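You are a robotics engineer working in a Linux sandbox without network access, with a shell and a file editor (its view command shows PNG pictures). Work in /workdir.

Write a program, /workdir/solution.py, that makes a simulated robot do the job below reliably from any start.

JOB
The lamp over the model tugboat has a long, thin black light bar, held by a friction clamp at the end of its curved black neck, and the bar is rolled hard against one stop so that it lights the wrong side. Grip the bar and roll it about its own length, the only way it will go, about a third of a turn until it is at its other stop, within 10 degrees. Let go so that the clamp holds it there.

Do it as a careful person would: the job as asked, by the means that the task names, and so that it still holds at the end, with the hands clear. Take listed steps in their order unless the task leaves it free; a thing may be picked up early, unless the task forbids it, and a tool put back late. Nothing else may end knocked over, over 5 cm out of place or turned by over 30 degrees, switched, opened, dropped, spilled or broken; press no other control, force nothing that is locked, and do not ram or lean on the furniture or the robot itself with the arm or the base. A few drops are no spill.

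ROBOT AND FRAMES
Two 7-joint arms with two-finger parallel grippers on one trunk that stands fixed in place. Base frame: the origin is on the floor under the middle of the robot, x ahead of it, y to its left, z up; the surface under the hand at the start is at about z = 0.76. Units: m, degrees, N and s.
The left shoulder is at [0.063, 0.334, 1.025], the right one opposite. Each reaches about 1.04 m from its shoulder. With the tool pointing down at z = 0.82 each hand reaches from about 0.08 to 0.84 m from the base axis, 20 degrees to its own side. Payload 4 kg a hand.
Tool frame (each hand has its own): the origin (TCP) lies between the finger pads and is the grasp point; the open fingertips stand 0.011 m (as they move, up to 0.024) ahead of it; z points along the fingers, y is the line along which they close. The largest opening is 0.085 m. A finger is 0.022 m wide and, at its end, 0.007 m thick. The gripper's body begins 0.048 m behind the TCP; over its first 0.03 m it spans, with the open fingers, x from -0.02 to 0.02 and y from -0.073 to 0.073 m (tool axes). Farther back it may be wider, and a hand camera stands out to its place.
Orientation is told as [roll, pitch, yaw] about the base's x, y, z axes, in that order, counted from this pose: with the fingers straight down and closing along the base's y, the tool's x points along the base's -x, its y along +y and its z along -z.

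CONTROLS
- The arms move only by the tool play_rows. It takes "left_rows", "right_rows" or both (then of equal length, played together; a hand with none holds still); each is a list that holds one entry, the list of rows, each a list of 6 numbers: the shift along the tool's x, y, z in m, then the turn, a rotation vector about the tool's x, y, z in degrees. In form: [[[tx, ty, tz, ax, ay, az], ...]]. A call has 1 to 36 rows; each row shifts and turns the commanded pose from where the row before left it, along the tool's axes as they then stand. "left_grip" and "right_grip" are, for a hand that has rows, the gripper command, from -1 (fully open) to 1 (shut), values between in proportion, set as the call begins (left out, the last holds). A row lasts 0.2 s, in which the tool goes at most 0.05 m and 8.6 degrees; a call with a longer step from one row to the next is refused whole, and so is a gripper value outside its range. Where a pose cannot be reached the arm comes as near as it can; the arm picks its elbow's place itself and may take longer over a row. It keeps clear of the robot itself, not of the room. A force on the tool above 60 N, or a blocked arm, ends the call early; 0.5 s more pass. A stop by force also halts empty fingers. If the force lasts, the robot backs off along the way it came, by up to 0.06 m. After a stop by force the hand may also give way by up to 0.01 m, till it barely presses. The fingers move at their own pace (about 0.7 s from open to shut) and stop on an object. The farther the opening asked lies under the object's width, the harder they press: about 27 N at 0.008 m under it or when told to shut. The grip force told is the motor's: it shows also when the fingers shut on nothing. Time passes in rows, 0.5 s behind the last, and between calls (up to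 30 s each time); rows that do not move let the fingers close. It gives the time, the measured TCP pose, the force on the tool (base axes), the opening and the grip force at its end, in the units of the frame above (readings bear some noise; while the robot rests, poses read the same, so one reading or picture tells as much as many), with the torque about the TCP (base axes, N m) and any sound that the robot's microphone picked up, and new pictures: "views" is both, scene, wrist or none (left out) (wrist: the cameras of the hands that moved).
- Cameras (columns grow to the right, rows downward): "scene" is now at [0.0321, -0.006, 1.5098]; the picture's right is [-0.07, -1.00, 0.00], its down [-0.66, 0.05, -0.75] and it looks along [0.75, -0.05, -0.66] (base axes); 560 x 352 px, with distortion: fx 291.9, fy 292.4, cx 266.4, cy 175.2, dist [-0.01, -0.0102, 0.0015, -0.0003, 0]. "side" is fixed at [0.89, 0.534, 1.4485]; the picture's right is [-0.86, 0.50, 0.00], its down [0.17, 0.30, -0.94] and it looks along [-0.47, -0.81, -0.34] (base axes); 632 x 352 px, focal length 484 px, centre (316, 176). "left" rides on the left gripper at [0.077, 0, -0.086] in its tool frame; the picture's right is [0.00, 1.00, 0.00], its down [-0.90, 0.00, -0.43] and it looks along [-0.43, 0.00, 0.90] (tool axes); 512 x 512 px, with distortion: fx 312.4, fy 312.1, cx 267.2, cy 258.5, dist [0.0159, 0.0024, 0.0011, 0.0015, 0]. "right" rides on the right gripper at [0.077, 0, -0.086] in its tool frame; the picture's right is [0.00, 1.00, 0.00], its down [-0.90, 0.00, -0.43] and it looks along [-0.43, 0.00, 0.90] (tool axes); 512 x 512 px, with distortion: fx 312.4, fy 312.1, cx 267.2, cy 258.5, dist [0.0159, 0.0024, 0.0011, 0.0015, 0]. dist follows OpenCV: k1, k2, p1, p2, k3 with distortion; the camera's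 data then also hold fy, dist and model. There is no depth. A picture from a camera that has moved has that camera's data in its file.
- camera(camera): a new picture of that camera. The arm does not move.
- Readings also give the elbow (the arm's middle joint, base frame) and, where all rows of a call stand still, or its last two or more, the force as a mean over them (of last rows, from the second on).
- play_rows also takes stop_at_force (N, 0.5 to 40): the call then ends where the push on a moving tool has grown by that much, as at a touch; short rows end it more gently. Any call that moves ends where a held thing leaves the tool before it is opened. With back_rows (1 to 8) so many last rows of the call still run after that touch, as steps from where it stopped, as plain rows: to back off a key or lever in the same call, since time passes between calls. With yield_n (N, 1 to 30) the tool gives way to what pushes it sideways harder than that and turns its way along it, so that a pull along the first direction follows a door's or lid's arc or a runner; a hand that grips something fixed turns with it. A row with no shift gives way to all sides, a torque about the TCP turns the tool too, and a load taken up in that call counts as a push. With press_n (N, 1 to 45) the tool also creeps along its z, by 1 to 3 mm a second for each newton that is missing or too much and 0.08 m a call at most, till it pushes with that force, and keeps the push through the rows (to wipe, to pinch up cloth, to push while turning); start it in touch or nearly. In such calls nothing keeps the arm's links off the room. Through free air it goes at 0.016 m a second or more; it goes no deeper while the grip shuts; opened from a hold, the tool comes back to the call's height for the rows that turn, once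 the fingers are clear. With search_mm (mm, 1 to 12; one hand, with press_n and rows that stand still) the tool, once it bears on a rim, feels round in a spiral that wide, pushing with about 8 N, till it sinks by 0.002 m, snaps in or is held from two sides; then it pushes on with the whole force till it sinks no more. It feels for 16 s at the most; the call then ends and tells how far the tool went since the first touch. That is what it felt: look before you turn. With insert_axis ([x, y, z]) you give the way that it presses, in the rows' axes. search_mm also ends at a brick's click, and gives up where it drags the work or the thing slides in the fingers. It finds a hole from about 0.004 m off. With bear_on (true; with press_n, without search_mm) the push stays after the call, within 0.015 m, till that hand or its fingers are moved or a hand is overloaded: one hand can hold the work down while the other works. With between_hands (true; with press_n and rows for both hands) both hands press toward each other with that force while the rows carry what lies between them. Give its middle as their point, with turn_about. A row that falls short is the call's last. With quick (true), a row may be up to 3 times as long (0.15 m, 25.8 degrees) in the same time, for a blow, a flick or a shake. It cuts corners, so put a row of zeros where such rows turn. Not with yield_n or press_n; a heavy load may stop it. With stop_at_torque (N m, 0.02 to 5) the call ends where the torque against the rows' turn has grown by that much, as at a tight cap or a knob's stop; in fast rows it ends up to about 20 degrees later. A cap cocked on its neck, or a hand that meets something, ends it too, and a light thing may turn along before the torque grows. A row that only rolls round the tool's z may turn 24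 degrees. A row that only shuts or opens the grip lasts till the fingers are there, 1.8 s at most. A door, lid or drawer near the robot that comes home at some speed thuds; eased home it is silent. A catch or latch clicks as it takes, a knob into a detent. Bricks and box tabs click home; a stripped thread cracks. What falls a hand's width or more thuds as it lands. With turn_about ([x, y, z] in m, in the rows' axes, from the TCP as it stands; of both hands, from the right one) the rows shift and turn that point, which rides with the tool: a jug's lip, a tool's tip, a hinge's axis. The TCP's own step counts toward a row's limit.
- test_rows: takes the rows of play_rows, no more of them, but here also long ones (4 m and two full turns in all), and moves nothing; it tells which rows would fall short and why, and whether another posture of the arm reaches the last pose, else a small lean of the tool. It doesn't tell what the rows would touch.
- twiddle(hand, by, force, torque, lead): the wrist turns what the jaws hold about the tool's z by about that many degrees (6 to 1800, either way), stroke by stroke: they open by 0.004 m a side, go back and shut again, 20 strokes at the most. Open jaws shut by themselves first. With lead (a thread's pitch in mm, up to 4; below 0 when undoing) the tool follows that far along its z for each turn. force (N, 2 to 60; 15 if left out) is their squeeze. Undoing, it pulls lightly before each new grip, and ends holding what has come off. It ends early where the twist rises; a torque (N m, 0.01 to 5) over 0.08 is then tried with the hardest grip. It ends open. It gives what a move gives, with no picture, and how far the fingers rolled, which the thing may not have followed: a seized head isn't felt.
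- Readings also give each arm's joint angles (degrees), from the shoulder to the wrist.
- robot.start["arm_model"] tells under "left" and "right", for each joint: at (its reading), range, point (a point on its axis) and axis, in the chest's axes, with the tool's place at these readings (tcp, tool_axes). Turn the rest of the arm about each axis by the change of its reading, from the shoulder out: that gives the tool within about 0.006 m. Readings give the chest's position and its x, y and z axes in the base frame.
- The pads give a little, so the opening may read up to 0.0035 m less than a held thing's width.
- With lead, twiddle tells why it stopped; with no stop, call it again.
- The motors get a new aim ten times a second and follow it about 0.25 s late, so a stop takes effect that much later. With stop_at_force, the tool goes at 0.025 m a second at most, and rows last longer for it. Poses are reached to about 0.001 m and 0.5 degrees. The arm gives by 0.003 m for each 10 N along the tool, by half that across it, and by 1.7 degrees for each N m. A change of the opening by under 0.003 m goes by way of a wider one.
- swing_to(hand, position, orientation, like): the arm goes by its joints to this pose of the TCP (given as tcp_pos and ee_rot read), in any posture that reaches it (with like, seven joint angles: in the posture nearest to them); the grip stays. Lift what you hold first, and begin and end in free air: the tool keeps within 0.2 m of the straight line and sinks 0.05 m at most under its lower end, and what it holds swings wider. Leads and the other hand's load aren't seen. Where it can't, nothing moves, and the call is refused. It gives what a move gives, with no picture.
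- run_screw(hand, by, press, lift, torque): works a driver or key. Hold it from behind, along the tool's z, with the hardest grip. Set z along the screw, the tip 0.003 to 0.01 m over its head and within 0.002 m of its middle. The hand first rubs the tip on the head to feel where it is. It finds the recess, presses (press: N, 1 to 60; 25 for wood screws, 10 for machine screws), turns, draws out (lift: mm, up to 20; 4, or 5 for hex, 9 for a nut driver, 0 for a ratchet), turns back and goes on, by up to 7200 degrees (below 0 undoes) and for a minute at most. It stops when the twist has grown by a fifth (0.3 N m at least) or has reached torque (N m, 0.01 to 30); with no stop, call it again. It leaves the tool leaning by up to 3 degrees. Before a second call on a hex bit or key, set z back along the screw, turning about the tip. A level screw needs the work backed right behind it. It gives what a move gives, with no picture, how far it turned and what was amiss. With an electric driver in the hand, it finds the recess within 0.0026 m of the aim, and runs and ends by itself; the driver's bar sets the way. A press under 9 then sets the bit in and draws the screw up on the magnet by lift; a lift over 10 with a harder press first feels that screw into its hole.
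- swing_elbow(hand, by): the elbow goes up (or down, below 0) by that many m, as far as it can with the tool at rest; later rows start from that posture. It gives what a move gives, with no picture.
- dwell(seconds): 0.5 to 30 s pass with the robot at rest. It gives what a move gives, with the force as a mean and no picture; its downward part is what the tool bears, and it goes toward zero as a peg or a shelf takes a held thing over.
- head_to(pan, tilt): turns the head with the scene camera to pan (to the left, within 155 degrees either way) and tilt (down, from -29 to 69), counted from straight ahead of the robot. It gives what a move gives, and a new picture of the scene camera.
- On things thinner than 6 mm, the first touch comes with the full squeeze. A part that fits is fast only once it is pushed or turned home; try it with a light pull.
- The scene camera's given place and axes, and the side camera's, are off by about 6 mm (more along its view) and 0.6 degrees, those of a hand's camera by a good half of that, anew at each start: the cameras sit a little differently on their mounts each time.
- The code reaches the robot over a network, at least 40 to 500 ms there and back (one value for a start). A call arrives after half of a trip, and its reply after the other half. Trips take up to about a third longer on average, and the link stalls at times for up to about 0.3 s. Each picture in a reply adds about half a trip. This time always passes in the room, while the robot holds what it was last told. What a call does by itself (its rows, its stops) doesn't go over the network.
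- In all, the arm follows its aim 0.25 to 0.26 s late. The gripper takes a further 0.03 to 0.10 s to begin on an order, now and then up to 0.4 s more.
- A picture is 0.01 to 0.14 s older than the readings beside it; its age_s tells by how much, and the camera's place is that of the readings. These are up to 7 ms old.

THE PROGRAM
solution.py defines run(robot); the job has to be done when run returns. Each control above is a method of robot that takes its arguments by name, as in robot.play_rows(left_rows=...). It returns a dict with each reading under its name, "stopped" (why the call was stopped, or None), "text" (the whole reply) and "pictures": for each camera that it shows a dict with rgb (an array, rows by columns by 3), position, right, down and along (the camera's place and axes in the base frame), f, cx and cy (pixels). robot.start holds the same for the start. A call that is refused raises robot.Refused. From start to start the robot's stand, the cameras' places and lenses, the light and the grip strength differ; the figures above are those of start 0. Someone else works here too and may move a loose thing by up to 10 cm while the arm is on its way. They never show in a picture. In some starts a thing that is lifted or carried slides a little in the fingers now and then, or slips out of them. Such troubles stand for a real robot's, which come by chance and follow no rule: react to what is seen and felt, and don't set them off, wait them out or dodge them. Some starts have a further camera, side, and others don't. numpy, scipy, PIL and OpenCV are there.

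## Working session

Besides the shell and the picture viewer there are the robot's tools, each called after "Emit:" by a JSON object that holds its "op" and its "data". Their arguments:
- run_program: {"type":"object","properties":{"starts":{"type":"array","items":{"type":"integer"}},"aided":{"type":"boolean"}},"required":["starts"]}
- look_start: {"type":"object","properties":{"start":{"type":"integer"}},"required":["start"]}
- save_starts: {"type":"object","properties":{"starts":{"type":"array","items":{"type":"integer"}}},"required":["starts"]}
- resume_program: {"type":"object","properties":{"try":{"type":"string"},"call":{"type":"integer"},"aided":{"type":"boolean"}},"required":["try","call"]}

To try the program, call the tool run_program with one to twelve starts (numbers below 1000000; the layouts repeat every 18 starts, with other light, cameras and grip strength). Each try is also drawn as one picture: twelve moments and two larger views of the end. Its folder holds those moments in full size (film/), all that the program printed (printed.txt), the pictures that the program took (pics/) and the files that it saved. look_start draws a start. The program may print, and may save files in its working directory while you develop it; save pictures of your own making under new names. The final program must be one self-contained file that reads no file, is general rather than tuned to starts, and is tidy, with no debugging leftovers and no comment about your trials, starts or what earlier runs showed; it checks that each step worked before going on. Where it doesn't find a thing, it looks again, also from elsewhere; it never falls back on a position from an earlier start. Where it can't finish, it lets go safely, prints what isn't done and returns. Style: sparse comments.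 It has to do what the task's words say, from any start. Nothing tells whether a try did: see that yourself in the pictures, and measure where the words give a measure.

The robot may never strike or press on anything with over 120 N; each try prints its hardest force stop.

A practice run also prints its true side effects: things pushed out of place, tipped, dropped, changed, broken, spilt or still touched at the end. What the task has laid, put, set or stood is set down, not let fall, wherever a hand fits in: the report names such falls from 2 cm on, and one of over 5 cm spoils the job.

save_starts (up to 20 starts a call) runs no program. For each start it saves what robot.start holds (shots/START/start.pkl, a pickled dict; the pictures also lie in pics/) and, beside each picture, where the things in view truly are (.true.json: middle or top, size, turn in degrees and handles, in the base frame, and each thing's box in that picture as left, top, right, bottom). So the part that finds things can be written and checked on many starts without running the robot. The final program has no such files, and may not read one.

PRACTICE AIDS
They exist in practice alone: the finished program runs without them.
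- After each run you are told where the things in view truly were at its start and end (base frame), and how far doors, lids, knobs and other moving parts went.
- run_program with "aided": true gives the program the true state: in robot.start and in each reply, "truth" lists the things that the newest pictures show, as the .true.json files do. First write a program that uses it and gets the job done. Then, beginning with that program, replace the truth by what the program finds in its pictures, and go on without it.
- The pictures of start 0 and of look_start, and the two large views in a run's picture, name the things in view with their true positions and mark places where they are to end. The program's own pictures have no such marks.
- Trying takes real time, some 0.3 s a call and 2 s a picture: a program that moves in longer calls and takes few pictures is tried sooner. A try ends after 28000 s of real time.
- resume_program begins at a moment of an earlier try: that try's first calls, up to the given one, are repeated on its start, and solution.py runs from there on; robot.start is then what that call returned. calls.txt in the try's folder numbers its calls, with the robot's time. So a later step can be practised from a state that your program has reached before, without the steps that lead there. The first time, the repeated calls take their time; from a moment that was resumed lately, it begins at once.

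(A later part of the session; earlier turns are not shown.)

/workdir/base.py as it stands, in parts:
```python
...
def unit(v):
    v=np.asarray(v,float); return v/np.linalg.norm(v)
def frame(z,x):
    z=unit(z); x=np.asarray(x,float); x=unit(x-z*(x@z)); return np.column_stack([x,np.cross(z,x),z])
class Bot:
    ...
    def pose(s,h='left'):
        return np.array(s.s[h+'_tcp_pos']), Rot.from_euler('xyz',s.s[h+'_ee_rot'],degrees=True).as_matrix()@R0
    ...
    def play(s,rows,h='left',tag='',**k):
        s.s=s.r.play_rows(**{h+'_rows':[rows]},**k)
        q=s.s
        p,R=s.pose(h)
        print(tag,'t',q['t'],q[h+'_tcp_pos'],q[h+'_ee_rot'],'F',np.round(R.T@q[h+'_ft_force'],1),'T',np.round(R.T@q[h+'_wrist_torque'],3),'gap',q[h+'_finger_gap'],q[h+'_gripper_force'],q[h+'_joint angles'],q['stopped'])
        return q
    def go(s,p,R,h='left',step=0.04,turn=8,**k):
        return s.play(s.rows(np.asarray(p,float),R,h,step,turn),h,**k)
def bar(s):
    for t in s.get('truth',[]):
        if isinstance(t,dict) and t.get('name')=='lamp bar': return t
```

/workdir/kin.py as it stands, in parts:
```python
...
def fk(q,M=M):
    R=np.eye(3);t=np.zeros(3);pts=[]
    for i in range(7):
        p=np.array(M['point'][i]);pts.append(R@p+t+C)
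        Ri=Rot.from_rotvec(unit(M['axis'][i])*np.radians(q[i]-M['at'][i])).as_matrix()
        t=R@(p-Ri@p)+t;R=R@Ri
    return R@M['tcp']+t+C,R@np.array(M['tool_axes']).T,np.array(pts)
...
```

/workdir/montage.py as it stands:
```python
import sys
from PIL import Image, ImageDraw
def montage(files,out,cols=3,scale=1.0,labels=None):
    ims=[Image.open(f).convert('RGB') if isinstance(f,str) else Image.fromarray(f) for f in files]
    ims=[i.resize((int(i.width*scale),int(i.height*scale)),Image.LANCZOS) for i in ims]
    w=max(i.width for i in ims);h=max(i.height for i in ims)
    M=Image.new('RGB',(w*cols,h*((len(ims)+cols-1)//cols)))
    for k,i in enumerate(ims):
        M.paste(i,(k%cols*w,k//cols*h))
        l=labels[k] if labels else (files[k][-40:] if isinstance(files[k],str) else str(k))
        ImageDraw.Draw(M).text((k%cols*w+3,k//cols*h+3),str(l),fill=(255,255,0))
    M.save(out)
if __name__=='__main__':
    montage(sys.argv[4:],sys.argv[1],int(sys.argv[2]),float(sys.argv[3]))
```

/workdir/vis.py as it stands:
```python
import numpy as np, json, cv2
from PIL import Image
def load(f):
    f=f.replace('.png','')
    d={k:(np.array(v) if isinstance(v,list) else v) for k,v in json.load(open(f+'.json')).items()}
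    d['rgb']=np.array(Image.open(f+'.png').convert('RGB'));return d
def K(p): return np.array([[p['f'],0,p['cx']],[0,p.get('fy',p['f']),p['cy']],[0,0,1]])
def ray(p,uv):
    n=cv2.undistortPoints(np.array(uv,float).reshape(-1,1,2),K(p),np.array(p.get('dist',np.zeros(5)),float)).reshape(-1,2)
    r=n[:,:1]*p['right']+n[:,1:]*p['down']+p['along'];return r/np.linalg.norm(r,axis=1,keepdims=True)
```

View /workdir/m1.png

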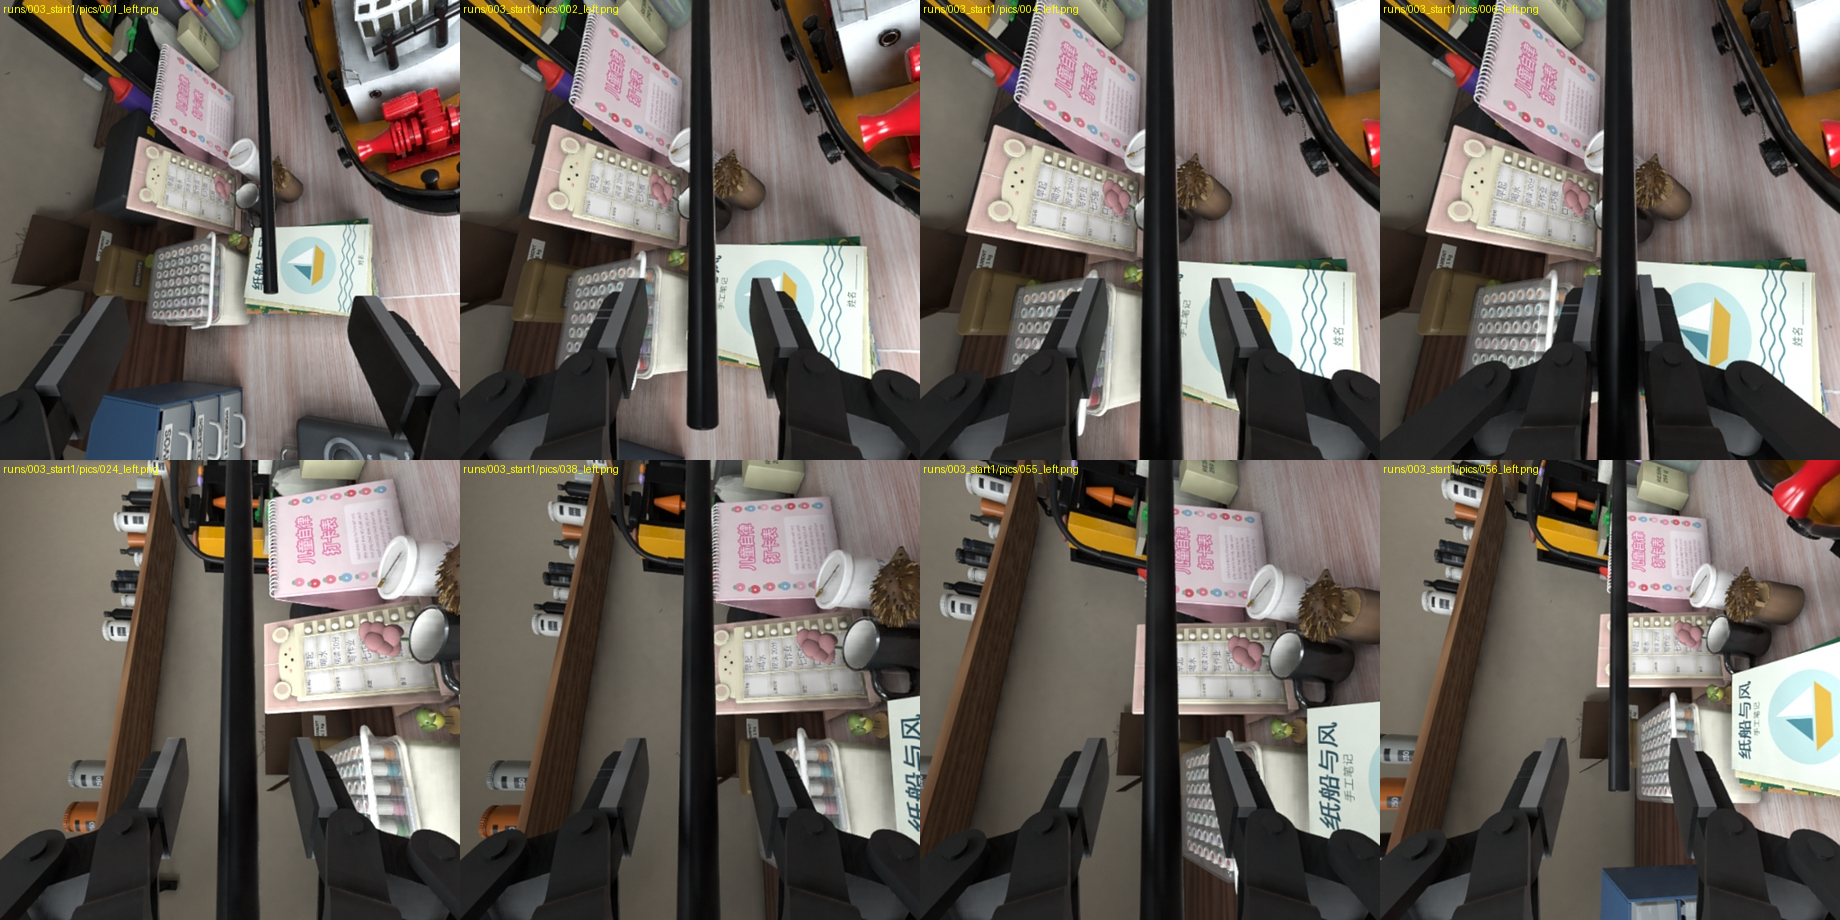

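Emit:
{"op": "run_program", "data": {"starts": [0], "aided": true}}

```text
start 0: the program ran to its end; ended at 262 s after 176 calls; force stops 0; side effects: none; picture: runs/004_start0/film.png
truly, at the start (base frame, m): lamp bar middle [0.75, -0.341, 1.046], turned to -60.0 degrees (shut -60.0, open 60.0); radar scanner middle [0.6, -0.122, 1.074], turned to 0.0 degrees (shut 0.0, open 360.0); deckhouse middle [0.6, -0.249, 1.022], turned -90.0 degrees; tyre fender middle [0.486, -0.139, 0.892], turned to -0.0 degrees (shut 0.0, open 70.0); tyre fender middle [0.473, -0.234, 0.887], turned to -0.0 degrees (shut 0.0, open 70.0); tyre fender middle [0.5, -0.065, 0.899], turned to -0.0 degrees (shut 0.0, open 70.0); anchor windlass drum middle [0.6, -0.032, 0.951], turned to 0.0 degrees (shut 0.0, open 360.0); tyre fender middle [0.465, -0.337, 0.89], turned to -0.0 degrees (shut 0.0, open 70.0); tyre fender middle [0.462, -0.426, 0.898], turned to -0.0 degrees (shut 0.0, open 70.0)
truly, at the end (base frame, m): lamp bar middle [0.75, -0.341, 1.046], turned to 60.0 degrees (shut -60.0, open 60.0); anchor windlass drum middle [0.6, -0.032, 0.951], turned to 0.0 degrees (shut 0.0, open 360.0); tyre fender middle [0.7, -0.065, 0.899], turned to -0.0 degrees (shut 0.0, open 70.0); radar scanner middle [0.6, -0.122, 1.074], turned to 0.0 degrees (shut 0.0, open 360.0); craft booklet middle [0.807, 0.06, 0.828], turned -101.0 degrees; school book middle [0.806, 0.065, 0.823], turned -99.0 degrees; school book middle [0.808, 0.062, 0.816], turned -96.0 degrees; school book middle [0.818, 0.064, 0.805], turned -93.0 degrees; school book middle [0.812, 0.064, 0.793], turned -92.0 degrees; marker case handle middle [0.956, 0.078, 0.892], turned to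 0.0 degrees (shut -58.0, open 45.0); radar switch middle [0.722, 0.31, 0.806], turned to -12.0 degrees (shut -12.0, open 12.0); school book middle [0.813, 0.06, 0.779], turned -90.0 degrees; tyre fender middle [0.714, -0.139, 0.892], turned to -0.0 degrees (shut 0.0, open 70.0); tyre fender middle [0.5, -0.065, 0.899], turned to -0.0 degrees (shut 0.0, open 70.0); deckhouse middle [0.6, -0.249, 1.022], turned -90.0 degrees; school book middle [0.813, 0.06, 0.765], turned -89.0 degrees
truly, parts that move: lamp bar turns from -60 (shut) to 60 (open) degrees: -60 at the start, -60 to 60 on the way, 60 at the end; radar scanner turns from 0 (shut) to 360 (open) degrees: 0 at the start, 0 to 0 on the way, 0 at the end; tyre fender turns from 0 (shut) to 70 (open) degrees: -0 at the start, -0 to -0 on the way, -0 at the end; tyre fender turns from 0 (shut) to 70 (open) degrees: -0 at the start, -0 to -0 on the way, -0 at the end; tyre fender turns from 0 (shut) to 70 (open) degrees: -0 at the start, -0 to -0 on the way, -0 at the end; anchor windlass drum turns from 0 (shut) to 360 (open) degrees: 0 at the start, 0 to 0 on the way, 0 at the end; tyre fender turns from 0 (shut) to 70 (open) degrees: -0 at the start, -0 to -0 on the way, -0 at the end; tyre fender turns from 0 (shut) to 70 (open) degrees: -0 at the start, -0 to -0 on the way, -0 at the end
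, 44.8] F [ 0.2  1.1 -0.4] T [ 0.001 -0.011  0.014] gap 0.0427 0.0 [-33.6, 79.6, -80.1, 99.3, 15.3, -20.4, 149.3] None
 t 155.6 [0.7498, 0.07, 1.0376] [-45.6, 36.7, 59.9] F [-0.  -0.5  0.3] T [-0.011  0.002 -0.031] gap 0.0427 0.1 [-18.3, 49.4, -45.8, 71.9, -19.3, 33.8, 112.8] None
 t 157.8 [0.7497, 0.0689, 1.0368] [-45.3, 36.7, 60.0] F [ 0.3 -2.6  0.8] T [-0.186 -0.076  0.057] gap 0.0134 27.2 [-18.0, 49.4, -45.6, 71.6, -19.2, 34.1, 112.5] None
 t 162.2 [0.7496, 0.0689, 1.0367] [-80.9, 10.7, 45.5] F [ 0.9  0.2 -0.3] T [ 0.074  0.066 -0.004] gap 0.013 26.7 [-33.1, 72.3, -77.0, 97.6, 4.4, -15.0, 145.5] stopped in row 18 (left hand): the torque grew by the amount asked; the commanded pose is now the measured one
    >>> turn 50 went 41.3 bar 59.5 torque 0.049
    FEEL t 183.7 [-0.11  0.11 -0.1   0.1  -0.12 -0.08 -0.05  0.05  0.12  0.03 -0.24 -0.17
  0.02  0.04  0.   -0.09] -0.03 0.102 60.0
 t 185.0 [0.7495, 0.0688, 1.0367] [-83.4, 8.3, 45.3] F [-0.2 -0.4  2. ] T [-0.168 -0.064 -0.099] gap 0.0134 26.4 [-33.3, 75.1, -78.3, 98.6, 8.2, -17.6, 147.1] None
    >>> turn 4 went 3.4 bar 60.0 torque -0.189
    FEEL t 228.0 [-0.   -0.14  0.05 -0.07 -0.17 -0.17 -0.2  -0.21 -0.11  0.08 -0.14 -0.1
 -0.06  0.02 -0.04  0.03 -0.11 -0.09 -0.14 -0.17 -0.2  -0.11 -0.16 -0.19
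 -0.15 -0.13 -0.13 -0.1  -0.06 -0.05 -0.01 -0.03] -0.095 0.076 60.0
 t 230.1 [0.7493, 0.0692, 1.0372] [-83.5, 8.2, 45.2] F [ 0.   0.3 -0.3] T [-0.008  0.008  0.008] gap 0.0427 0.1 [-33.4, 75.2, -78.3, 98.7, 8.4, -17.7, 147.2] None
 t 232.1 [0.7502, 0.0689, 1.0373] [-46.0, 36.4, 59.6] F [ 1.3  0.3 -0.6] T [-0.024 -0.003 -0.005] gap 0.0427 0.0 [-18.1, 49.4, -45.7, 72.0, -19.5, 33.4, 113.3] None
 t 234.4 [0.75, 0.0697, 1.0368] [-46.0, 36.5, 59.6] F [-0.  -0.  -0.5] T [0.051 0.034 0.02 ] gap 0.0133 6.6 [-18.3, 49.5, -45.9, 72.2, -19.5, 33.3, 113.4] None
 t 237.2 [0.7499, 0.0695, 1.0369] [-55.8, 31.1, 54.5] F [-0.3 -0.3 -0.3] T [ 0.033 -0.035  0.024] gap 0.0128 5.9 [-23.4, 51.2, -54.1, 80.9, -19.0, 19.5, 123.6] None
    >>> turn 10 went 9.8 bar 60.0 torque 0.041
    FEEL t 258.7 [ 0.03 -0.03  0.02 -0.02 -0.01 -0.   -0.03 -0.02  0.   -0.02 -0.01 -0.01
  0.01  0.04 -0.   -0.02] -0.005 0.02 60.0
 t 260.8 [0.7501, 0.0693, 1.0372] [-55.8, 31.1, 54.5] F [1.1 1.2 0.3] T [-0.012  0.007 -0.002] gap 0.0426 0.1 [-23.3, 51.2, -54.0, 80.7, -19.0, 19.7, 123.5] None
 t 262.2 [0.6993, 0.1374, 1.0852] [-55.8, 31.0, 54.5] F [-0.4 -0.4 -0.1] T [-0.002 -0.056  0.018] gap 0.0426 0.1 [-37.4, 44.5, -61.3, 88.2, -20.1, 24.9, 124.5] None
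```

```bash
cd /workdir; cat runs/004_start0/printed.txt | grep -v '^right_\|^chest' | sed 's/\(gap [0-9.]* [0-9.]*\) \[[^]]*\]/\1/' | head -75
```

```text
 t 3.3 [0.6892, 0.1778, 1.1723] [-45.6, 36.7, 59.5] F [-0.1  0.1  0.1] T [ 0.017 -0.008  0.026] gap 0.0849 0.0 None
 t 5.4 [0.732, 0.103, 1.0635] [-45.4, 36.1, 60.0] F [1.2 0.7 0.5] T [ 0.018 -0.028  0.011] gap 0.0423 0.1 None
 t 7.1 [0.7483, 0.0688, 1.0374] [-45.5, 36.6, 59.4] F [-0.2  0.4  0.1] T [0. 0. 0.] gap 0.0423 0.1 None
    FEEL t 17.8 [-0.01 -0.    0.02 -0.01  0.03 -0.04 -0.    0.03] 0.002 0.022 -60.0
 t 20.1 [0.7489, 0.0697, 1.0382] [-45.6, 36.6, 59.5] F [-0.3 -3.6  0.5] T [ 0.057 -0.065 -0.123] gap 0.0133 26.6 None
    FEEL t 41.6 [ 0.04 -0.06  0.12 -0.02 -0.05  0.11 -0.03 -0.02 -0.11  0.09  0.01 -0.12
  0.06 -0.06  0.07  0.06] 0.006 0.073 -60.0
t: 45.4
left_tcp_pos: [0.7488, 0.0697, 1.0382]
left_ee_rot: [-45.6, 36.6, 59.6]
left_ft_force: [2.9, -1.1, 1.4]
left_mean force: [3.19, -0.41, 1.89]
left_wrist_torque: [-0.02, 0.05, 0.24]
left_finger_gap: 0.0133
left_gripper_force: 26.6
left_joint angles: [7.1, 41.3, 6.4, 73.1, -69.0, 52.9, 139.9]
left_elbow: [0.3376, 0.3005, 1.3413]
head pan, tilt: [-3.9, 41.7]
taken
 t 47.1 [0.7487, 0.0697, 1.0383] [-45.5, 36.6, 59.7] F [-0.3 -2.1  0.2] T [-0.054  0.103  0.105] gap 0.0133 26.9 stopped in row 2 (left hand): the torque grew by the amount asked; the commanded pose is now the measured one
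    >>> turn -8 went -0.1 bar -59.2 torque 0.037
    FEEL t 68.6 [ 0.04 -0.08 -0.01  0.    0.08  0.09 -0.02 -0.04  0.09 -0.01 -0.08  0.05
 -0.03 -0.02  0.03 -0.03] 0.004 0.052 -59.3
 t 71.1 [0.7486, 0.0697, 1.0381] [-53.4, 32.6, 55.4] F [ 1.1 -0.5  1.3] T [ 0.    -0.076 -0.137] gap 0.0133 26.9 None
    >>> turn 8 went 7.6 bar -52.8 torque -0.097
    FEEL t 92.6 [-0.09  0.14  0.    0.05  0.07  0.12  0.1   0.12  0.01 -0.03 -0.08  0.07
 -0.04  0.11  0.05  0.08] 0.043 0.07 -53.1
 t 96.9 [0.7487, 0.07, 1.0369] [-89.4, 2.3, 44.9] F [ 0.5 -0.1 -0.5] T [-0.207  0.031  0.106] gap 0.0127 26.2 None
    >>> turn 45 went 45.4 bar -18.6 torque -0.071
    FEEL t 118.4 [ 0.06  0.03 -0.   -0.03 -0.16 -0.07  0.05 -0.11 -0.13  0.1  -0.12 -0.14
 -0.12 -0.11  0.07  0.13] -0.034 0.094 -17.0
 t 120.4 [0.7486, 0.0701, 1.0378] [-89.5, 2.3, 44.9] F [-0.7  0.4  0.1] T [0.021 0.011 0.007] gap 0.0423 0.1 None
 t 122.7 [0.7506, 0.0682, 1.0384] [-45.4, 36.8, 59.5] F [-0.4 -0.6 -0. ] T [0.035 0.011 0.008] gap 0.0423 0.0 None
 t 124.9 [0.7494, 0.0685, 1.0374] [-45.4, 36.8, 59.5] F [ 1.5  2.7 -1.5] T [ 0.045  0.003 -0.098] gap 0.0132 27.1 None
 t 129.8 [0.749, 0.0684, 1.037] [-87.2, 4.7, 44.9] F [ 2.7 -0.1 -2.7] T [-0.035  0.079 -0.025] gap 0.0132 27.3 None
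    >>> turn 50 went 49.9 bar 31.6 torque -0.042
    FEEL t 151.3 [-0.1   0.03 -0.08 -0.01 -0.11 -0.04 -0.12 -0.06 -0.   -0.14  0.01 -0.04
 -0.09 -0.03 -0.05 -0.13] -0.061 0.05 33.5
 t 153.3 [0.7501, 0.0682, 1.0377] [-87.4, 4.3, 44.8] F [ 0.2  1.1 -0.4] T [ 0.001 -0.011  0.014] gap 0.0427 0.0 None
 t 155.6 [0.7498, 0.07, 1.0376] [-45.6, 36.7, 59.9] F [-0.  -0.5  0.3] T [-0.011  0.002 -0.031] gap 0.0427 0.1 None
 t 157.8 [0.7497, 0.0689, 1.0368] [-45.3, 36.7, 60.0] F [ 0.3 -2.6  0.8] T [-0.186 -0.076  0.057] gap 0.0134 27.2 None
 t 162.2 [0.7496, 0.0689, 1.0367] [-80.9, 10.7, 45.5] F [ 0.9  0.2 -0.3] T [ 0.074  0.066 -0.004] gap 0.013 26.7 stopped in row 18 (left hand): the torque grew by the amount asked; the commanded pose is now the measured one
    >>> turn 50 went 41.3 bar 59.5 torque 0.049
    FEEL t 183.7 [-0.11  0.11 -0.1   0.1  -0.12 -0.08 -0.05  0.05  0.12  0.03 -0.24 -0.17
  0.02  0.04  0.   -0.09] -0.03 0.102 60.0
 t 185.0 [0.7495, 0.0688, 1.0367] [-83.4, 8.3, 45.3] F [-0.2 -0.4  2. ] T [-0.168 -0.064 -0.099] gap 0.0134 26.4 None
    >>> turn 4 went 3.4 bar 60.0 torque -0.189
    FEEL t 228.0 [-0.   -0.14  0.05 -0.07 -0.17 -0.17 -0.2  -0.21 -0.11  0.08 -0.14 -0.1
 -0.06  0.02 -0.04  0.03 -0.11 -0.09 -0.14 -0.17 -0.2  -0.11 -0.16 -0.19
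 -0.15 -0.13 -0.13 -0.1  -0.06 -0.05 -0.01 -0.03] -0.095 0.076 60.0
 t 230.1 [0.7493, 0.0692, 1.0372] [-83.5, 8.2, 45.2] F [ 0.   0.3 -0.3] T [-0.008  0.008  0.008] gap 0.0427 0.1 None
 t 232.1 [0.7502, 0.0689, 1.0373] [-46.0, 36.4, 59.6] F [ 1.3  0.3 -0.6] T [-0.024 -0.003 -0.005] gap 0.0427 0.0 None
 t 234.4 [0.75, 0.0697, 1.0368] [-46.0, 36.5, 59.6] F [-0.  -0.  -0.5] T [0.051 0.034 0.02 ] gap 0.0133 6.6 None
 t 237.2 [0.7499, 0.0695, 1.0369] [-55.8, 31.1, 54.5] F [-0.3 -0.3 -0.3] T [ 0.033 -0.035  0.024] gap 0.0128 5.9 None
    >>> turn 10 went 9.8 bar 60.0 torque 0.041
    FEEL t 258.7 [ 0.03 -0.03  0.02 -0.02 -0.01 -0.   -0.03 -0.02  0.   -0.02 -0.01 -0.01
  0.01  0.04 -0.   -0.02] -0.005 0.02 60.0
 t 260.8 [0.7501, 0.0693, 1.0372] [-55.8, 31.1, 54.5] F [1.1 1.2 0.3] T [-0.012  0.007 -0.002] gap 0.0426 0.1 None
 t 262.2 [0.6993, 0.1374, 1.0852] [-55.8, 31.0, 54.5] F [-0.4 -0.4 -0.1] T [-0.002 -0.056  0.018] gap 0.0426 0.1 None
```

```bash
cd /workdir; cat >> base.py <<'E'
def cone(a,th,el,sg=1):
    th,el=np.radians([th,el]);out=np.array([-np.cos(el),0,np.sin(el)]);out=unit(out-a*(a@out))
    return frame(a*np.cos(th)-out*np.sin(th),sg*(out*np.cos(th)+a*np.sin(th)))
Z=[[0]*6]
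E
cat base.py > solution.py; cat >> solution.py <<'E'
def run(robot):
    b=Bot(robot)
    t=bar(robot.start)
    c=np.array(t['centre']); a=unit([0,-1,0.022])
    E=c-a*0.48
    P=E+a*0.03
    def feel(n=16):
        v=[]
        for i in range(n):
            q=robot.dwell(seconds=0.5); v.append(a@q['left_wrist_torque'])
        print('    FEEL t',q['t'],round(np.mean(v),3),round(np.std(v),3),bar(q)['now'])
    def turn(d,n=1,**k):
        p,R=b.pose()
        q=b.play([[0,0,0,*map(float,R.T@a*d/n)]]*n,**k)
        print('    >>> turn',d,'went',round(np.degrees(Rot.from_matrix(b.pose()[1]@R.T).as_rotvec()@a),1),'bar',bar(q)['now'],'torque',round(a@q['left_wrist_torque'],3))
        return q
    def survey():
        for th,el in ((30,-45),(30,-20),(30,20),(30,60),(20,90),(10,120)):
            R=cone(a,th,el)
            q=b.go(E-a*0.02-R[:,2]*0.02,R,views='wrist',tag='look %d %d'%(th,el),left_grip=-1)
    R=cone(a,45,55)
    b.go(P-R[:,2]*0.15+[0,0,0.05],R)
    survey()
    for TH,dz in ((30,0),(45,0),(45,0.008),(85,0),(85,0.008),(15,0)):
        print('THETA',TH,dz)
        R=cone(a,TH,55)
        b.go(P-R[:,2]*0.07,R,left_grip=0)
        b.go(P+R[:,2]*dz,R,step=0.015)
        b.play(Z*5,left_grip=1)
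        k=dict(turn_about=[0,0,-dz])
        turn(-6,3,**k);feel(12)
        turn(50,10,**k);feel(12)
        turn(-50,10,**k)
        turn(-10,3,**k)
        b.play(Z*4,left_grip=0)
        b.go(P-b.pose()[1][:,2]*0.07,b.pose()[1])
    for k in range(3):
        R=cone(a,40,55)
        b.go(P-R[:,2]*0.07,R,left_grip=0)
        b.go(P,R,step=0.015)
        b.play(Z*5,left_grip=1)
        turn(55,11)
        b.play(Z*4,left_grip=0)
        b.go(P-b.pose()[1][:,2]*0.07,b.pose()[1])
        survey()
E
```

```text
(no output)
```

Emit:
{"op": "run_program", "data": {"starts": [0], "aided": true}}

```text
start 0: the program ran to its end; ended at 412 s after 241 calls; force stops 0; side effects: none; picture: runs/005_start0/film.png
truly, at the start (base frame, m): lamp bar middle [0.75, -0.341, 1.046], turned to -60.0 degrees (shut -60.0, open 60.0); radar scanner middle [0.6, -0.122, 1.074], turned to 0.0 degrees (shut 0.0, open 360.0); deckhouse middle [0.6, -0.249, 1.022], turned -90.0 degrees; tyre fender middle [0.486, -0.139, 0.892], turned to -0.0 degrees (shut 0.0, open 70.0); tyre fender middle [0.473, -0.234, 0.887], turned to -0.0 degrees (shut 0.0, open 70.0); tyre fender middle [0.5, -0.065, 0.899], turned to -0.0 degrees (shut 0.0, open 70.0); anchor windlass drum middle [0.6, -0.032, 0.951], turned to 0.0 degrees (shut 0.0, open 360.0); tyre fender middle [0.465, -0.337, 0.89], turned to -0.0 degrees (shut 0.0, open 70.0); tyre fender middle [0.462, -0.426, 0.898], turned to -0.0 degrees (shut 0.0, open 70.0)
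truly, at the end (base frame, m): lamp bar middle [0.75, -0.341, 1.046], turned to 60.0 degrees (shut -60.0, open 60.0); craft booklet middle [0.807, 0.06, 0.828], turned -101.0 degrees; school book middle [0.806, 0.065, 0.823], turned -99.0 degrees; school book middle [0.808, 0.062, 0.816], turned -96.0 degrees; school book middle [0.818, 0.064, 0.805], turned -93.0 degrees; radar switch middle [0.722, 0.31, 0.806], turned to -12.0 degrees (shut -12.0, open 12.0); marker case handle middle [0.956, 0.078, 0.892], turned to 0.0 degrees (shut -58.0, open 45.0); anchor windlass drum middle [0.6, -0.032, 0.951], turned to 0.0 degrees (shut 0.0, open 360.0); school book middle [0.812, 0.064, 0.793], turned -92.0 degrees; rudder stick middle [0.778, 0.325, 0.797], turned to 0.0 degrees (shut -28.0, open 28.0); tyre fender middle [0.7, -0.065, 0.899], turned to -0.0 degrees (shut 0.0, open 70.0); school book middle [0.813, 0.06, 0.779], turned -90.0 degrees; art marker middle [0.962, 0.134, 0.832], turned -90.0 degrees; radar scanner middle [0.6, -0.122, 1.074], turned to 0.0 degrees (shut 0.0, open 360.0); art marker middle [0.961, 0.116, 0.832], turned -77.0 degrees; school book middle [0.813, 0.06, 0.765], turned -89.0 degrees
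truly, parts that move: lamp bar turns from -60 (shut) to 60 (open) degrees: -60 at the start, -60 to 60 on the way, 60 at the end; radar scanner turns from 0 (shut) to 360 (open) degrees: 0 at the start, 0 to 0 on the way, 0 at the end; tyre fender turns from 0 (shut) to 70 (open) degrees: -0 at the start, -0 to -0 on the way, -0 at the end; tyre fender turns from 0 (shut) to 70 (open) degrees: -0 at the start, -0 to -0 on the way, -0 at the end; tyre fender turns from 0 (shut) to 70 (open) degrees: -0 at the start, -0 to -0 on the way, -0 at the end; anchor windlass drum turns from 0 (shut) to 360 (open) degrees: 0 at the start, 0 to 0 on the way, 0 at the end; tyre fender turns from 0 (shut) to 70 (open) degrees: -0 at the start, -0 to -0 on the way, -0 at the end; tyre fender turns from 0 (shut) to 70 (open) degrees: -0 at the start, -0 to -0 on the way, -0 at the end
[ 0.5 -0.2 -0.6] T [0.018 0.018 0.013] gap 0.0846 0.1 [-5.9, 51.1, 11.6, 61.0, 103.7, -82.1, -37.1] None
look 20 90 t 383.6 [0.7497, 0.1773, 1.0418] [-0.9, 71.3, 88.9] F [-0.8 -0.3 -0.2] T [ 0.003 -0.03  -0.022] gap 0.0846 0.1 [-9.7, 68.7, 8.9, 27.8, 102.2, -101.2, -79.1] None
look 10 120 t 385.6 [0.7512, 0.1786, 1.0369] [75.8, 59.1, 163.0] F [-0.6  0.2  0.3] T [-0.034  0.002  0.015] gap 0.0846 0.1 [-12.2, 84.8, 4.7, 2.5, 92.1, -107.3, -120.7] None
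 t 388.5 [0.7252, 0.1632, 1.0722] [-48.3, 39.9, 55.1] F [-0.2  0.1 -0.1] T [0.036 0.003 0.022] gap 0.0425 0.1 [2.2, 39.7, 18.4, 73.8, 104.2, -72.2, -33.3] None
 t 391.1 [0.7505, 0.1091, 1.0365] [-48.1, 40.0, 55.1] F [1.  0.4 0.5] T [-0.005  0.009  0.042] gap 0.0425 0.1 [6.6, 44.5, 16.9, 71.3, 101.7, -66.4, -33.6] None
 t 393.3 [0.7499, 0.1103, 1.0361] [-48.1, 40.0, 55.2] F [ 0.8  1.5 -0.3] T [-0.063  0.072  0.114] gap 0.0132 26.9 [6.5, 44.5, 16.9, 71.4, 101.8, -66.4, -33.6] None
 t 396.4 [0.7498, 0.1104, 1.036] [-90.6, 0.9, 39.8] F [ 0.6 -0.1  1.1] T [-0.139 -0.022 -0.027] gap 0.0132 27.1 [1.7, 49.8, 6.2, 97.4, 55.1, -74.5, 59.6] None
    >>> turn 55 went 54.9 bar 60.0 torque -0.11
 t 398.4 [0.7502, 0.1095, 1.0362] [-90.8, 0.8, 39.8] F [-0.4  0.2 -0.2] T [-0.008  0.01   0.006] gap 0.0428 0.1 [1.8, 49.8, 6.2, 97.4, 54.9, -74.6, 59.8] None
 t 399.7 [0.7054, 0.1625, 1.0357] [-90.8, 0.9, 40.0] F [ 0.9  0.1 -0.2] T [-0.031  0.04   0.025] gap 0.0428 0.1 [-3.9, 47.1, 7.7, 105.8, 59.6, -81.5, 62.8] None
look 30 -45 t 401.9 [0.7427, 0.1764, 1.0269] [-117.7, -37.1, 39.5] F [ 0.3 -0.1  0.2] T [-0.031 -0.042  0.031] gap 0.0853 0.1 [-8.0, 70.7, 6.4, 72.4, 63.4, -104.9, 91.7] None
look 30 -20 t 403.7 [0.7413, 0.1757, 1.0293] [-101.7, -16.2, 32.2] F [ 0.1 -0.2  0.3] T [ 0.023 -0.003  0.021] gap 0.0853 0.0 [-7.7, 61.1, 7.4, 84.6, 65.4, -94.5, 71.9] None
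look 30 20 t 405.9 [0.7405, 0.177, 1.04] [-80.7, 17.4, 31.5] F [-0.6 -1.  -0.2] T [ 0.006 -0.019 -0.003] gap 0.0853 0.0 [-5.5, 48.9, 11.9, 84.6, 79.8, -78.8, 23.9] None
look 30 60 t 408.1 [0.7441, 0.1758, 1.0426] [-49.6, 49.6, 48.5] F [-0.1 -0.1  1. ] T [-0.019  0.025  0.056] gap 0.0853 0.1 [-3.2, 51.5, 17.5, 61.1, 100.0, -84.8, -36.6] None
look 20 90 t 410.1 [0.7502, 0.1785, 1.0422] [-0.6, 71.6, 89.4] F [-0.3 -0.1 -0.2] T [-0.022  0.02   0.028] gap 0.0853 0.0 [-8.9, 68.8, 13.5, 28.1, 97.8, -102.3, -78.9] None
look 10 120 t 412.1 [0.751, 0.1786, 1.0374] [75.2, 59.1, 162.4] F [0.4 0.3 0.3] T [ 0.032 -0.016 -0.005] gap 0.0853 0.2 [-12.1, 84.8, 8.3, 2.2, 88.7, -107.4, -120.9] None
```

```bash
cd /workdir; cat runs/005_start0/printed.txt | grep 'THETA\|FEEL\|>>>' | tr -s ' ' | tr '\n' '|' | sed 's/THETA/\nTHETA/g'; echo; grep look runs/005_start0/printed.txt | head -6;  python3 montage.py m1.png 6 0.62 $(ls runs/005_start0/pics/*left.png | sed 1d)
```

```text
THETA 30 0| >>> turn -6 went -5.4 bar -60.0 torque 0.161| FEEL t 47.7 0.041 0.097 -60.0| >>> turn 50 went 49.7 bar -13.3 torque -0.078| FEEL t 66.7 0.009 0.073 -13.3| >>> turn -50 went -49.7 bar -60.0 torque 0.129| >>> turn -10 went -10.1 bar -60.0 torque 0.007|
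THETA 45 0| >>> turn -6 went -5.9 bar -60.0 torque 0.092| FEEL t 99.1 -0.003 0.11 -59.8| >>> turn 50 went 49.6 bar -11.7 torque 0.019| FEEL t 118.1 -0.02 0.048 -11.7| >>> turn -50 went -49.5 bar -57.8 torque 0.048| >>> turn -10 went -10.0 bar -60.0 torque -0.074|
THETA 45 0.008| >>> turn -6 went -5.7 bar -60.0 torque 0.191| FEEL t 149.1 -0.027 0.092 -60.0| >>> turn 50 went 49.7 bar -12.0 torque 0.029| FEEL t 168.1 0.026 0.069 -12.0| >>> turn -50 went -49.8 bar -58.0 torque -0.082| >>> turn -10 went -10.0 bar -60.0 torque -0.043|
THETA 85 0| >>> turn -6 went -5.8 bar -60.0 torque 0.073| FEEL t 201.8 0.012 0.069 -59.9| >>> turn 50 went 49.7 bar -19.2 torque 0.059| FEEL t 220.9 0.042 0.037 -19.3| >>> turn -50 went -49.7 bar -60.0 torque 0.171| >>> turn -10 went -10.2 bar -60.0 torque 0.06|
THETA 85 0.008| >>> turn -6 went -5.8 bar -60.0 torque 0.09| FEEL t 252.1 0.117 0.021 -60.0| >>> turn 50 went 49.9 bar -26.8 torque -0.028| FEEL t 271.2 -0.013 0.042 -26.7| >>> turn -50 went -49.6 bar -60.0 torque 0.129| >>> turn -10 went -10.4 bar -60.0 torque 0.091|
THETA 15 0| >>> turn -6 went -5.5 bar -60.0 torque 0.17| FEEL t 304.3 0.007 0.091 -60.0| >>> turn 50 went 49.6 bar -11.7 torque -0.11| FEEL t 323.3 -0.01 0.033 -11.7| >>> turn -50 went -49.6 bar -59.0 torque 0.088| >>> turn -10 went -10.4 bar -60.0 torque 0.091| >>> turn 55 went 54.9 bar -15.5 torque -0.082| >>> turn 55 went 54.7 bar 38.4 torque -0.051| >>> turn 55 went 54.9 bar 60.0 torque -0.11|
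look 30 -45 t 10.9 [0.734, 0.1822, 1.0535] [-104.9, -25.5, 36.5] F [ 0.9 -0.7  0.4] T [-0.041  0.016  0.027] gap 0.0849 0.0 [-37.8, 119.2, -126.7, 85.8, 57.9, 33.3, 173.2] stopped in row 12 (left hand): the arm was blocked; the commanded pose is now the measured one
look 30 -20 t 13.1 [0.7416, 0.1776, 1.0301] [-101.4, -16.2, 31.9] F [-0.5  0.1 -0.7] T [-0.003  0.017  0.025] gap 0.0849 0.0 [-37.9, 118.3, -124.3, 82.9, 54.8, 35.0, 166.9] None
look 30 20 t 15.1 [0.7405, 0.1772, 1.0376] [-80.8, 17.8, 31.4] F [-0.7  0.2  0.2] T [0.031 0.007 0.017] gap 0.0849 0.0 [-44.4, 91.9, -101.6, 82.7, 42.8, 30.9, 122.1] None
look 30 60 t 17.4 [0.745, 0.1748, 1.0426] [-50.1, 49.9, 48.3] F [-0.4  0.2 -0.3] T [-0.011 -0.021  0.029] gap 0.0849 0.0 [-35.3, 78.2, -93.0, 59.1, 26.9, 58.5, 94.9] None
look 20 90 t 19.3 [0.7499, 0.1774, 1.0418] [-0.3, 71.2, 89.3] F [ 0.5 -0.1 -0.2] T [-0.013 -0.05  -0.007] gap 0.0849 0.2 [-21.5, 81.6, -90.5, 25.3, 16.0, 89.0, 81.5] None
look 10 120 t 21.2 [0.7518, 0.1795, 1.0375] [75.5, 59.0, 162.9] F [-0.1  0.2 -0.4] T [ 0.007  0.027 -0.001] gap 0.0849 0.0 [-11.9, 86.9, -91.6, 1.3, 8.4, 105.4, 58.6] None
```

View /workdir/m1.png

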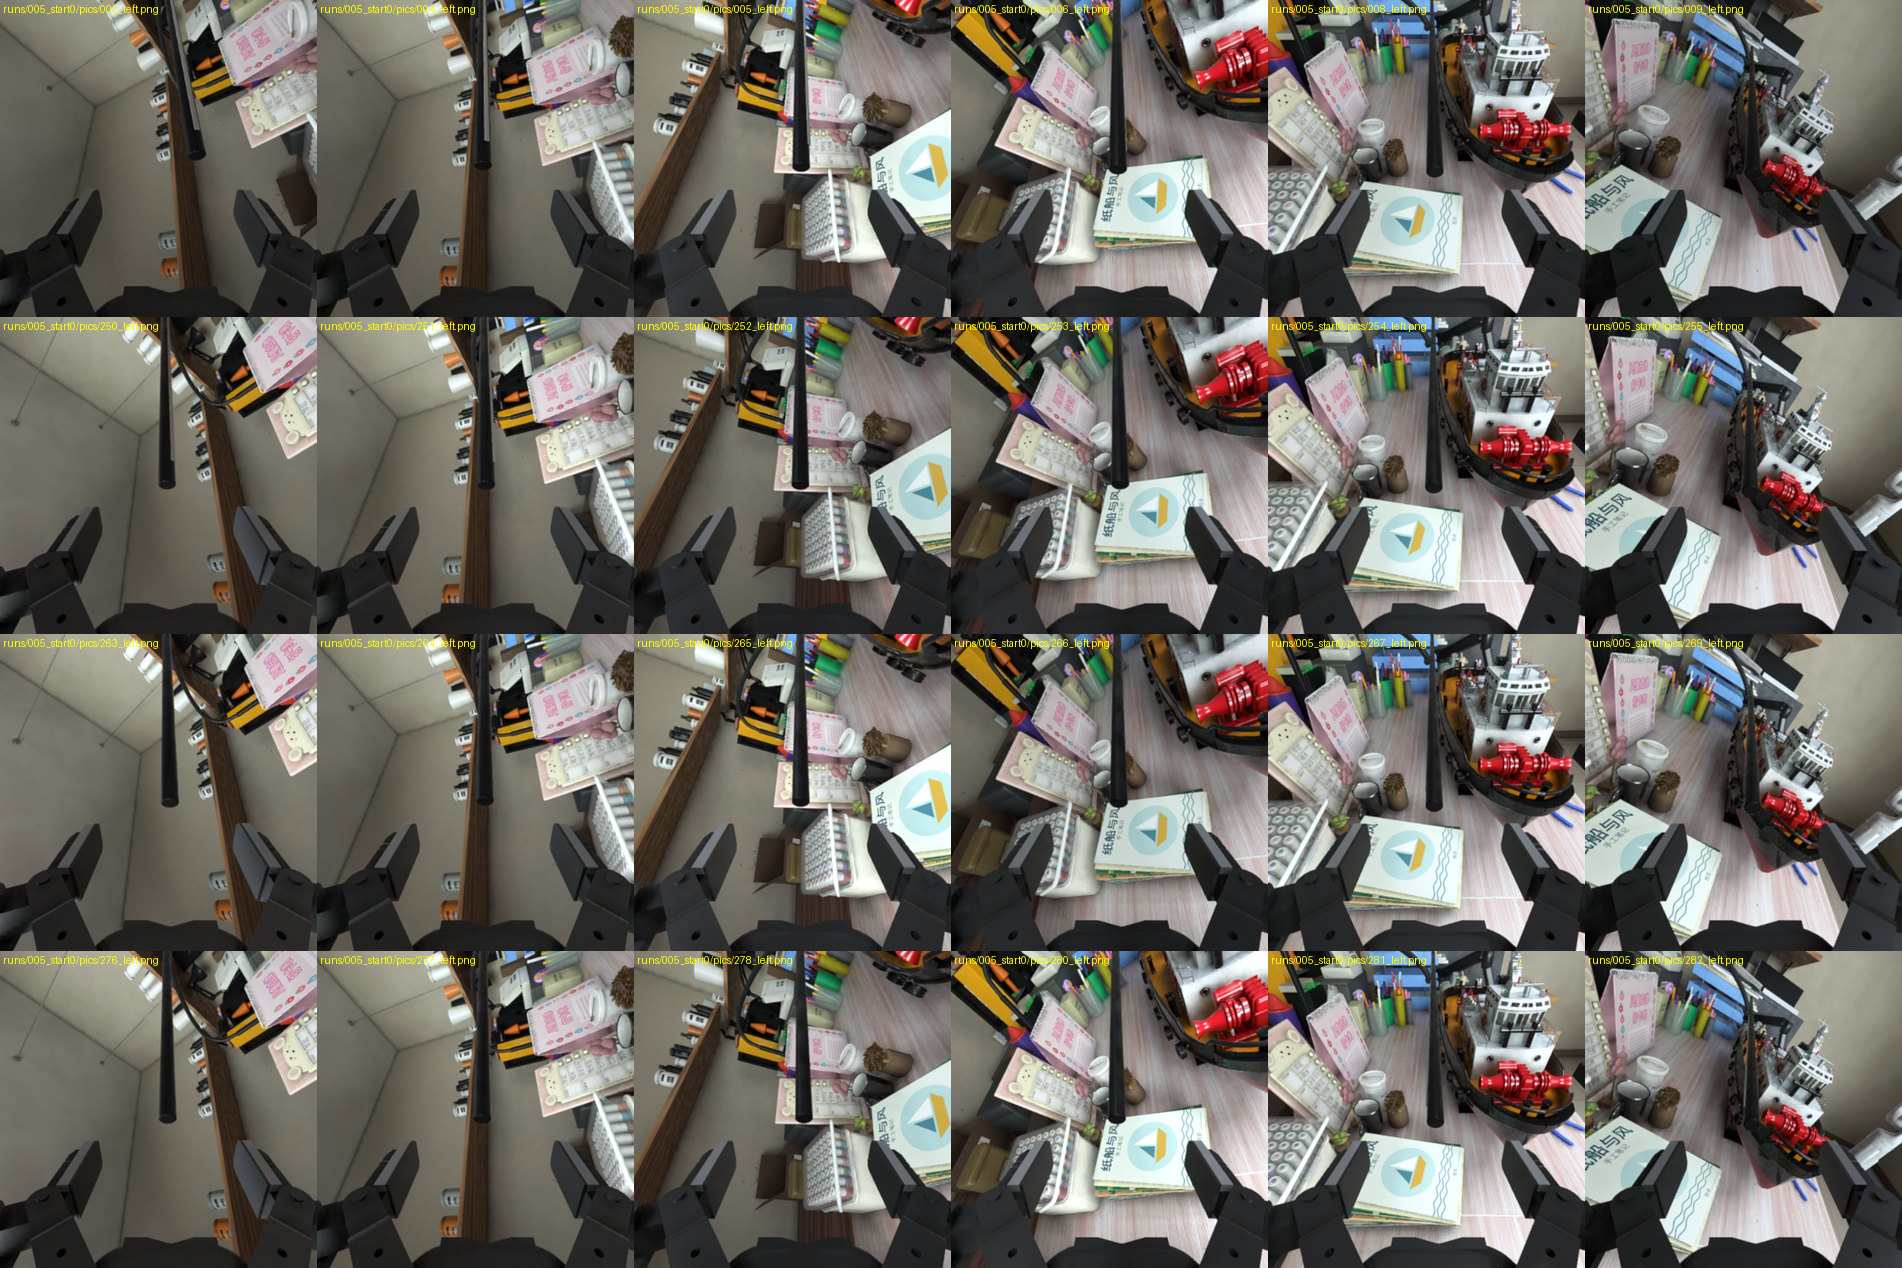

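```bash
cd /workdir; python3 - <<'E'
from kin import *
print(np.round(fk([-37.8, 119.2, -126.7, 85.8, 57.9, 33.3, 173.2])[2],3))
from vis import *
from montage import montage
import glob
fs=sorted(glob.glob('runs/005_start0/pics/*left.png'))[1:]
ims=[];lab=[]
for i in (0,1,2,6,7,12,18,17,22,23):
    p=load(fs[i]);d=p['position']-[0.75,0.14,1.0355]
    cx=305 if i==0 else 268
    im=p['rgb'][100:300,cx-35:cx+35]
    im=cv2.resize((255*(im/255)**0.55).astype(np.uint8),None,fx=5,fy=3,interpolation=cv2.INTER_CUBIC)
    ims.append(im);lab.append('%d bar %d el %.0f'%(i,[-60,-15.5,38.4,60][i//6],np.degrees(np.arctan2(d[2],-d[0]))))
montage(ims,'m1.png',5,1,lab)
E
```

```text
[[0.06  0.33  0.896]
 [0.057 0.334 1.025]
 [0.198 0.452 0.922]
 [0.343 0.569 0.824]
 [0.503 0.487 0.93 ]
 [0.584 0.443 0.981]
 [0.665 0.302 1.02 ]]
```

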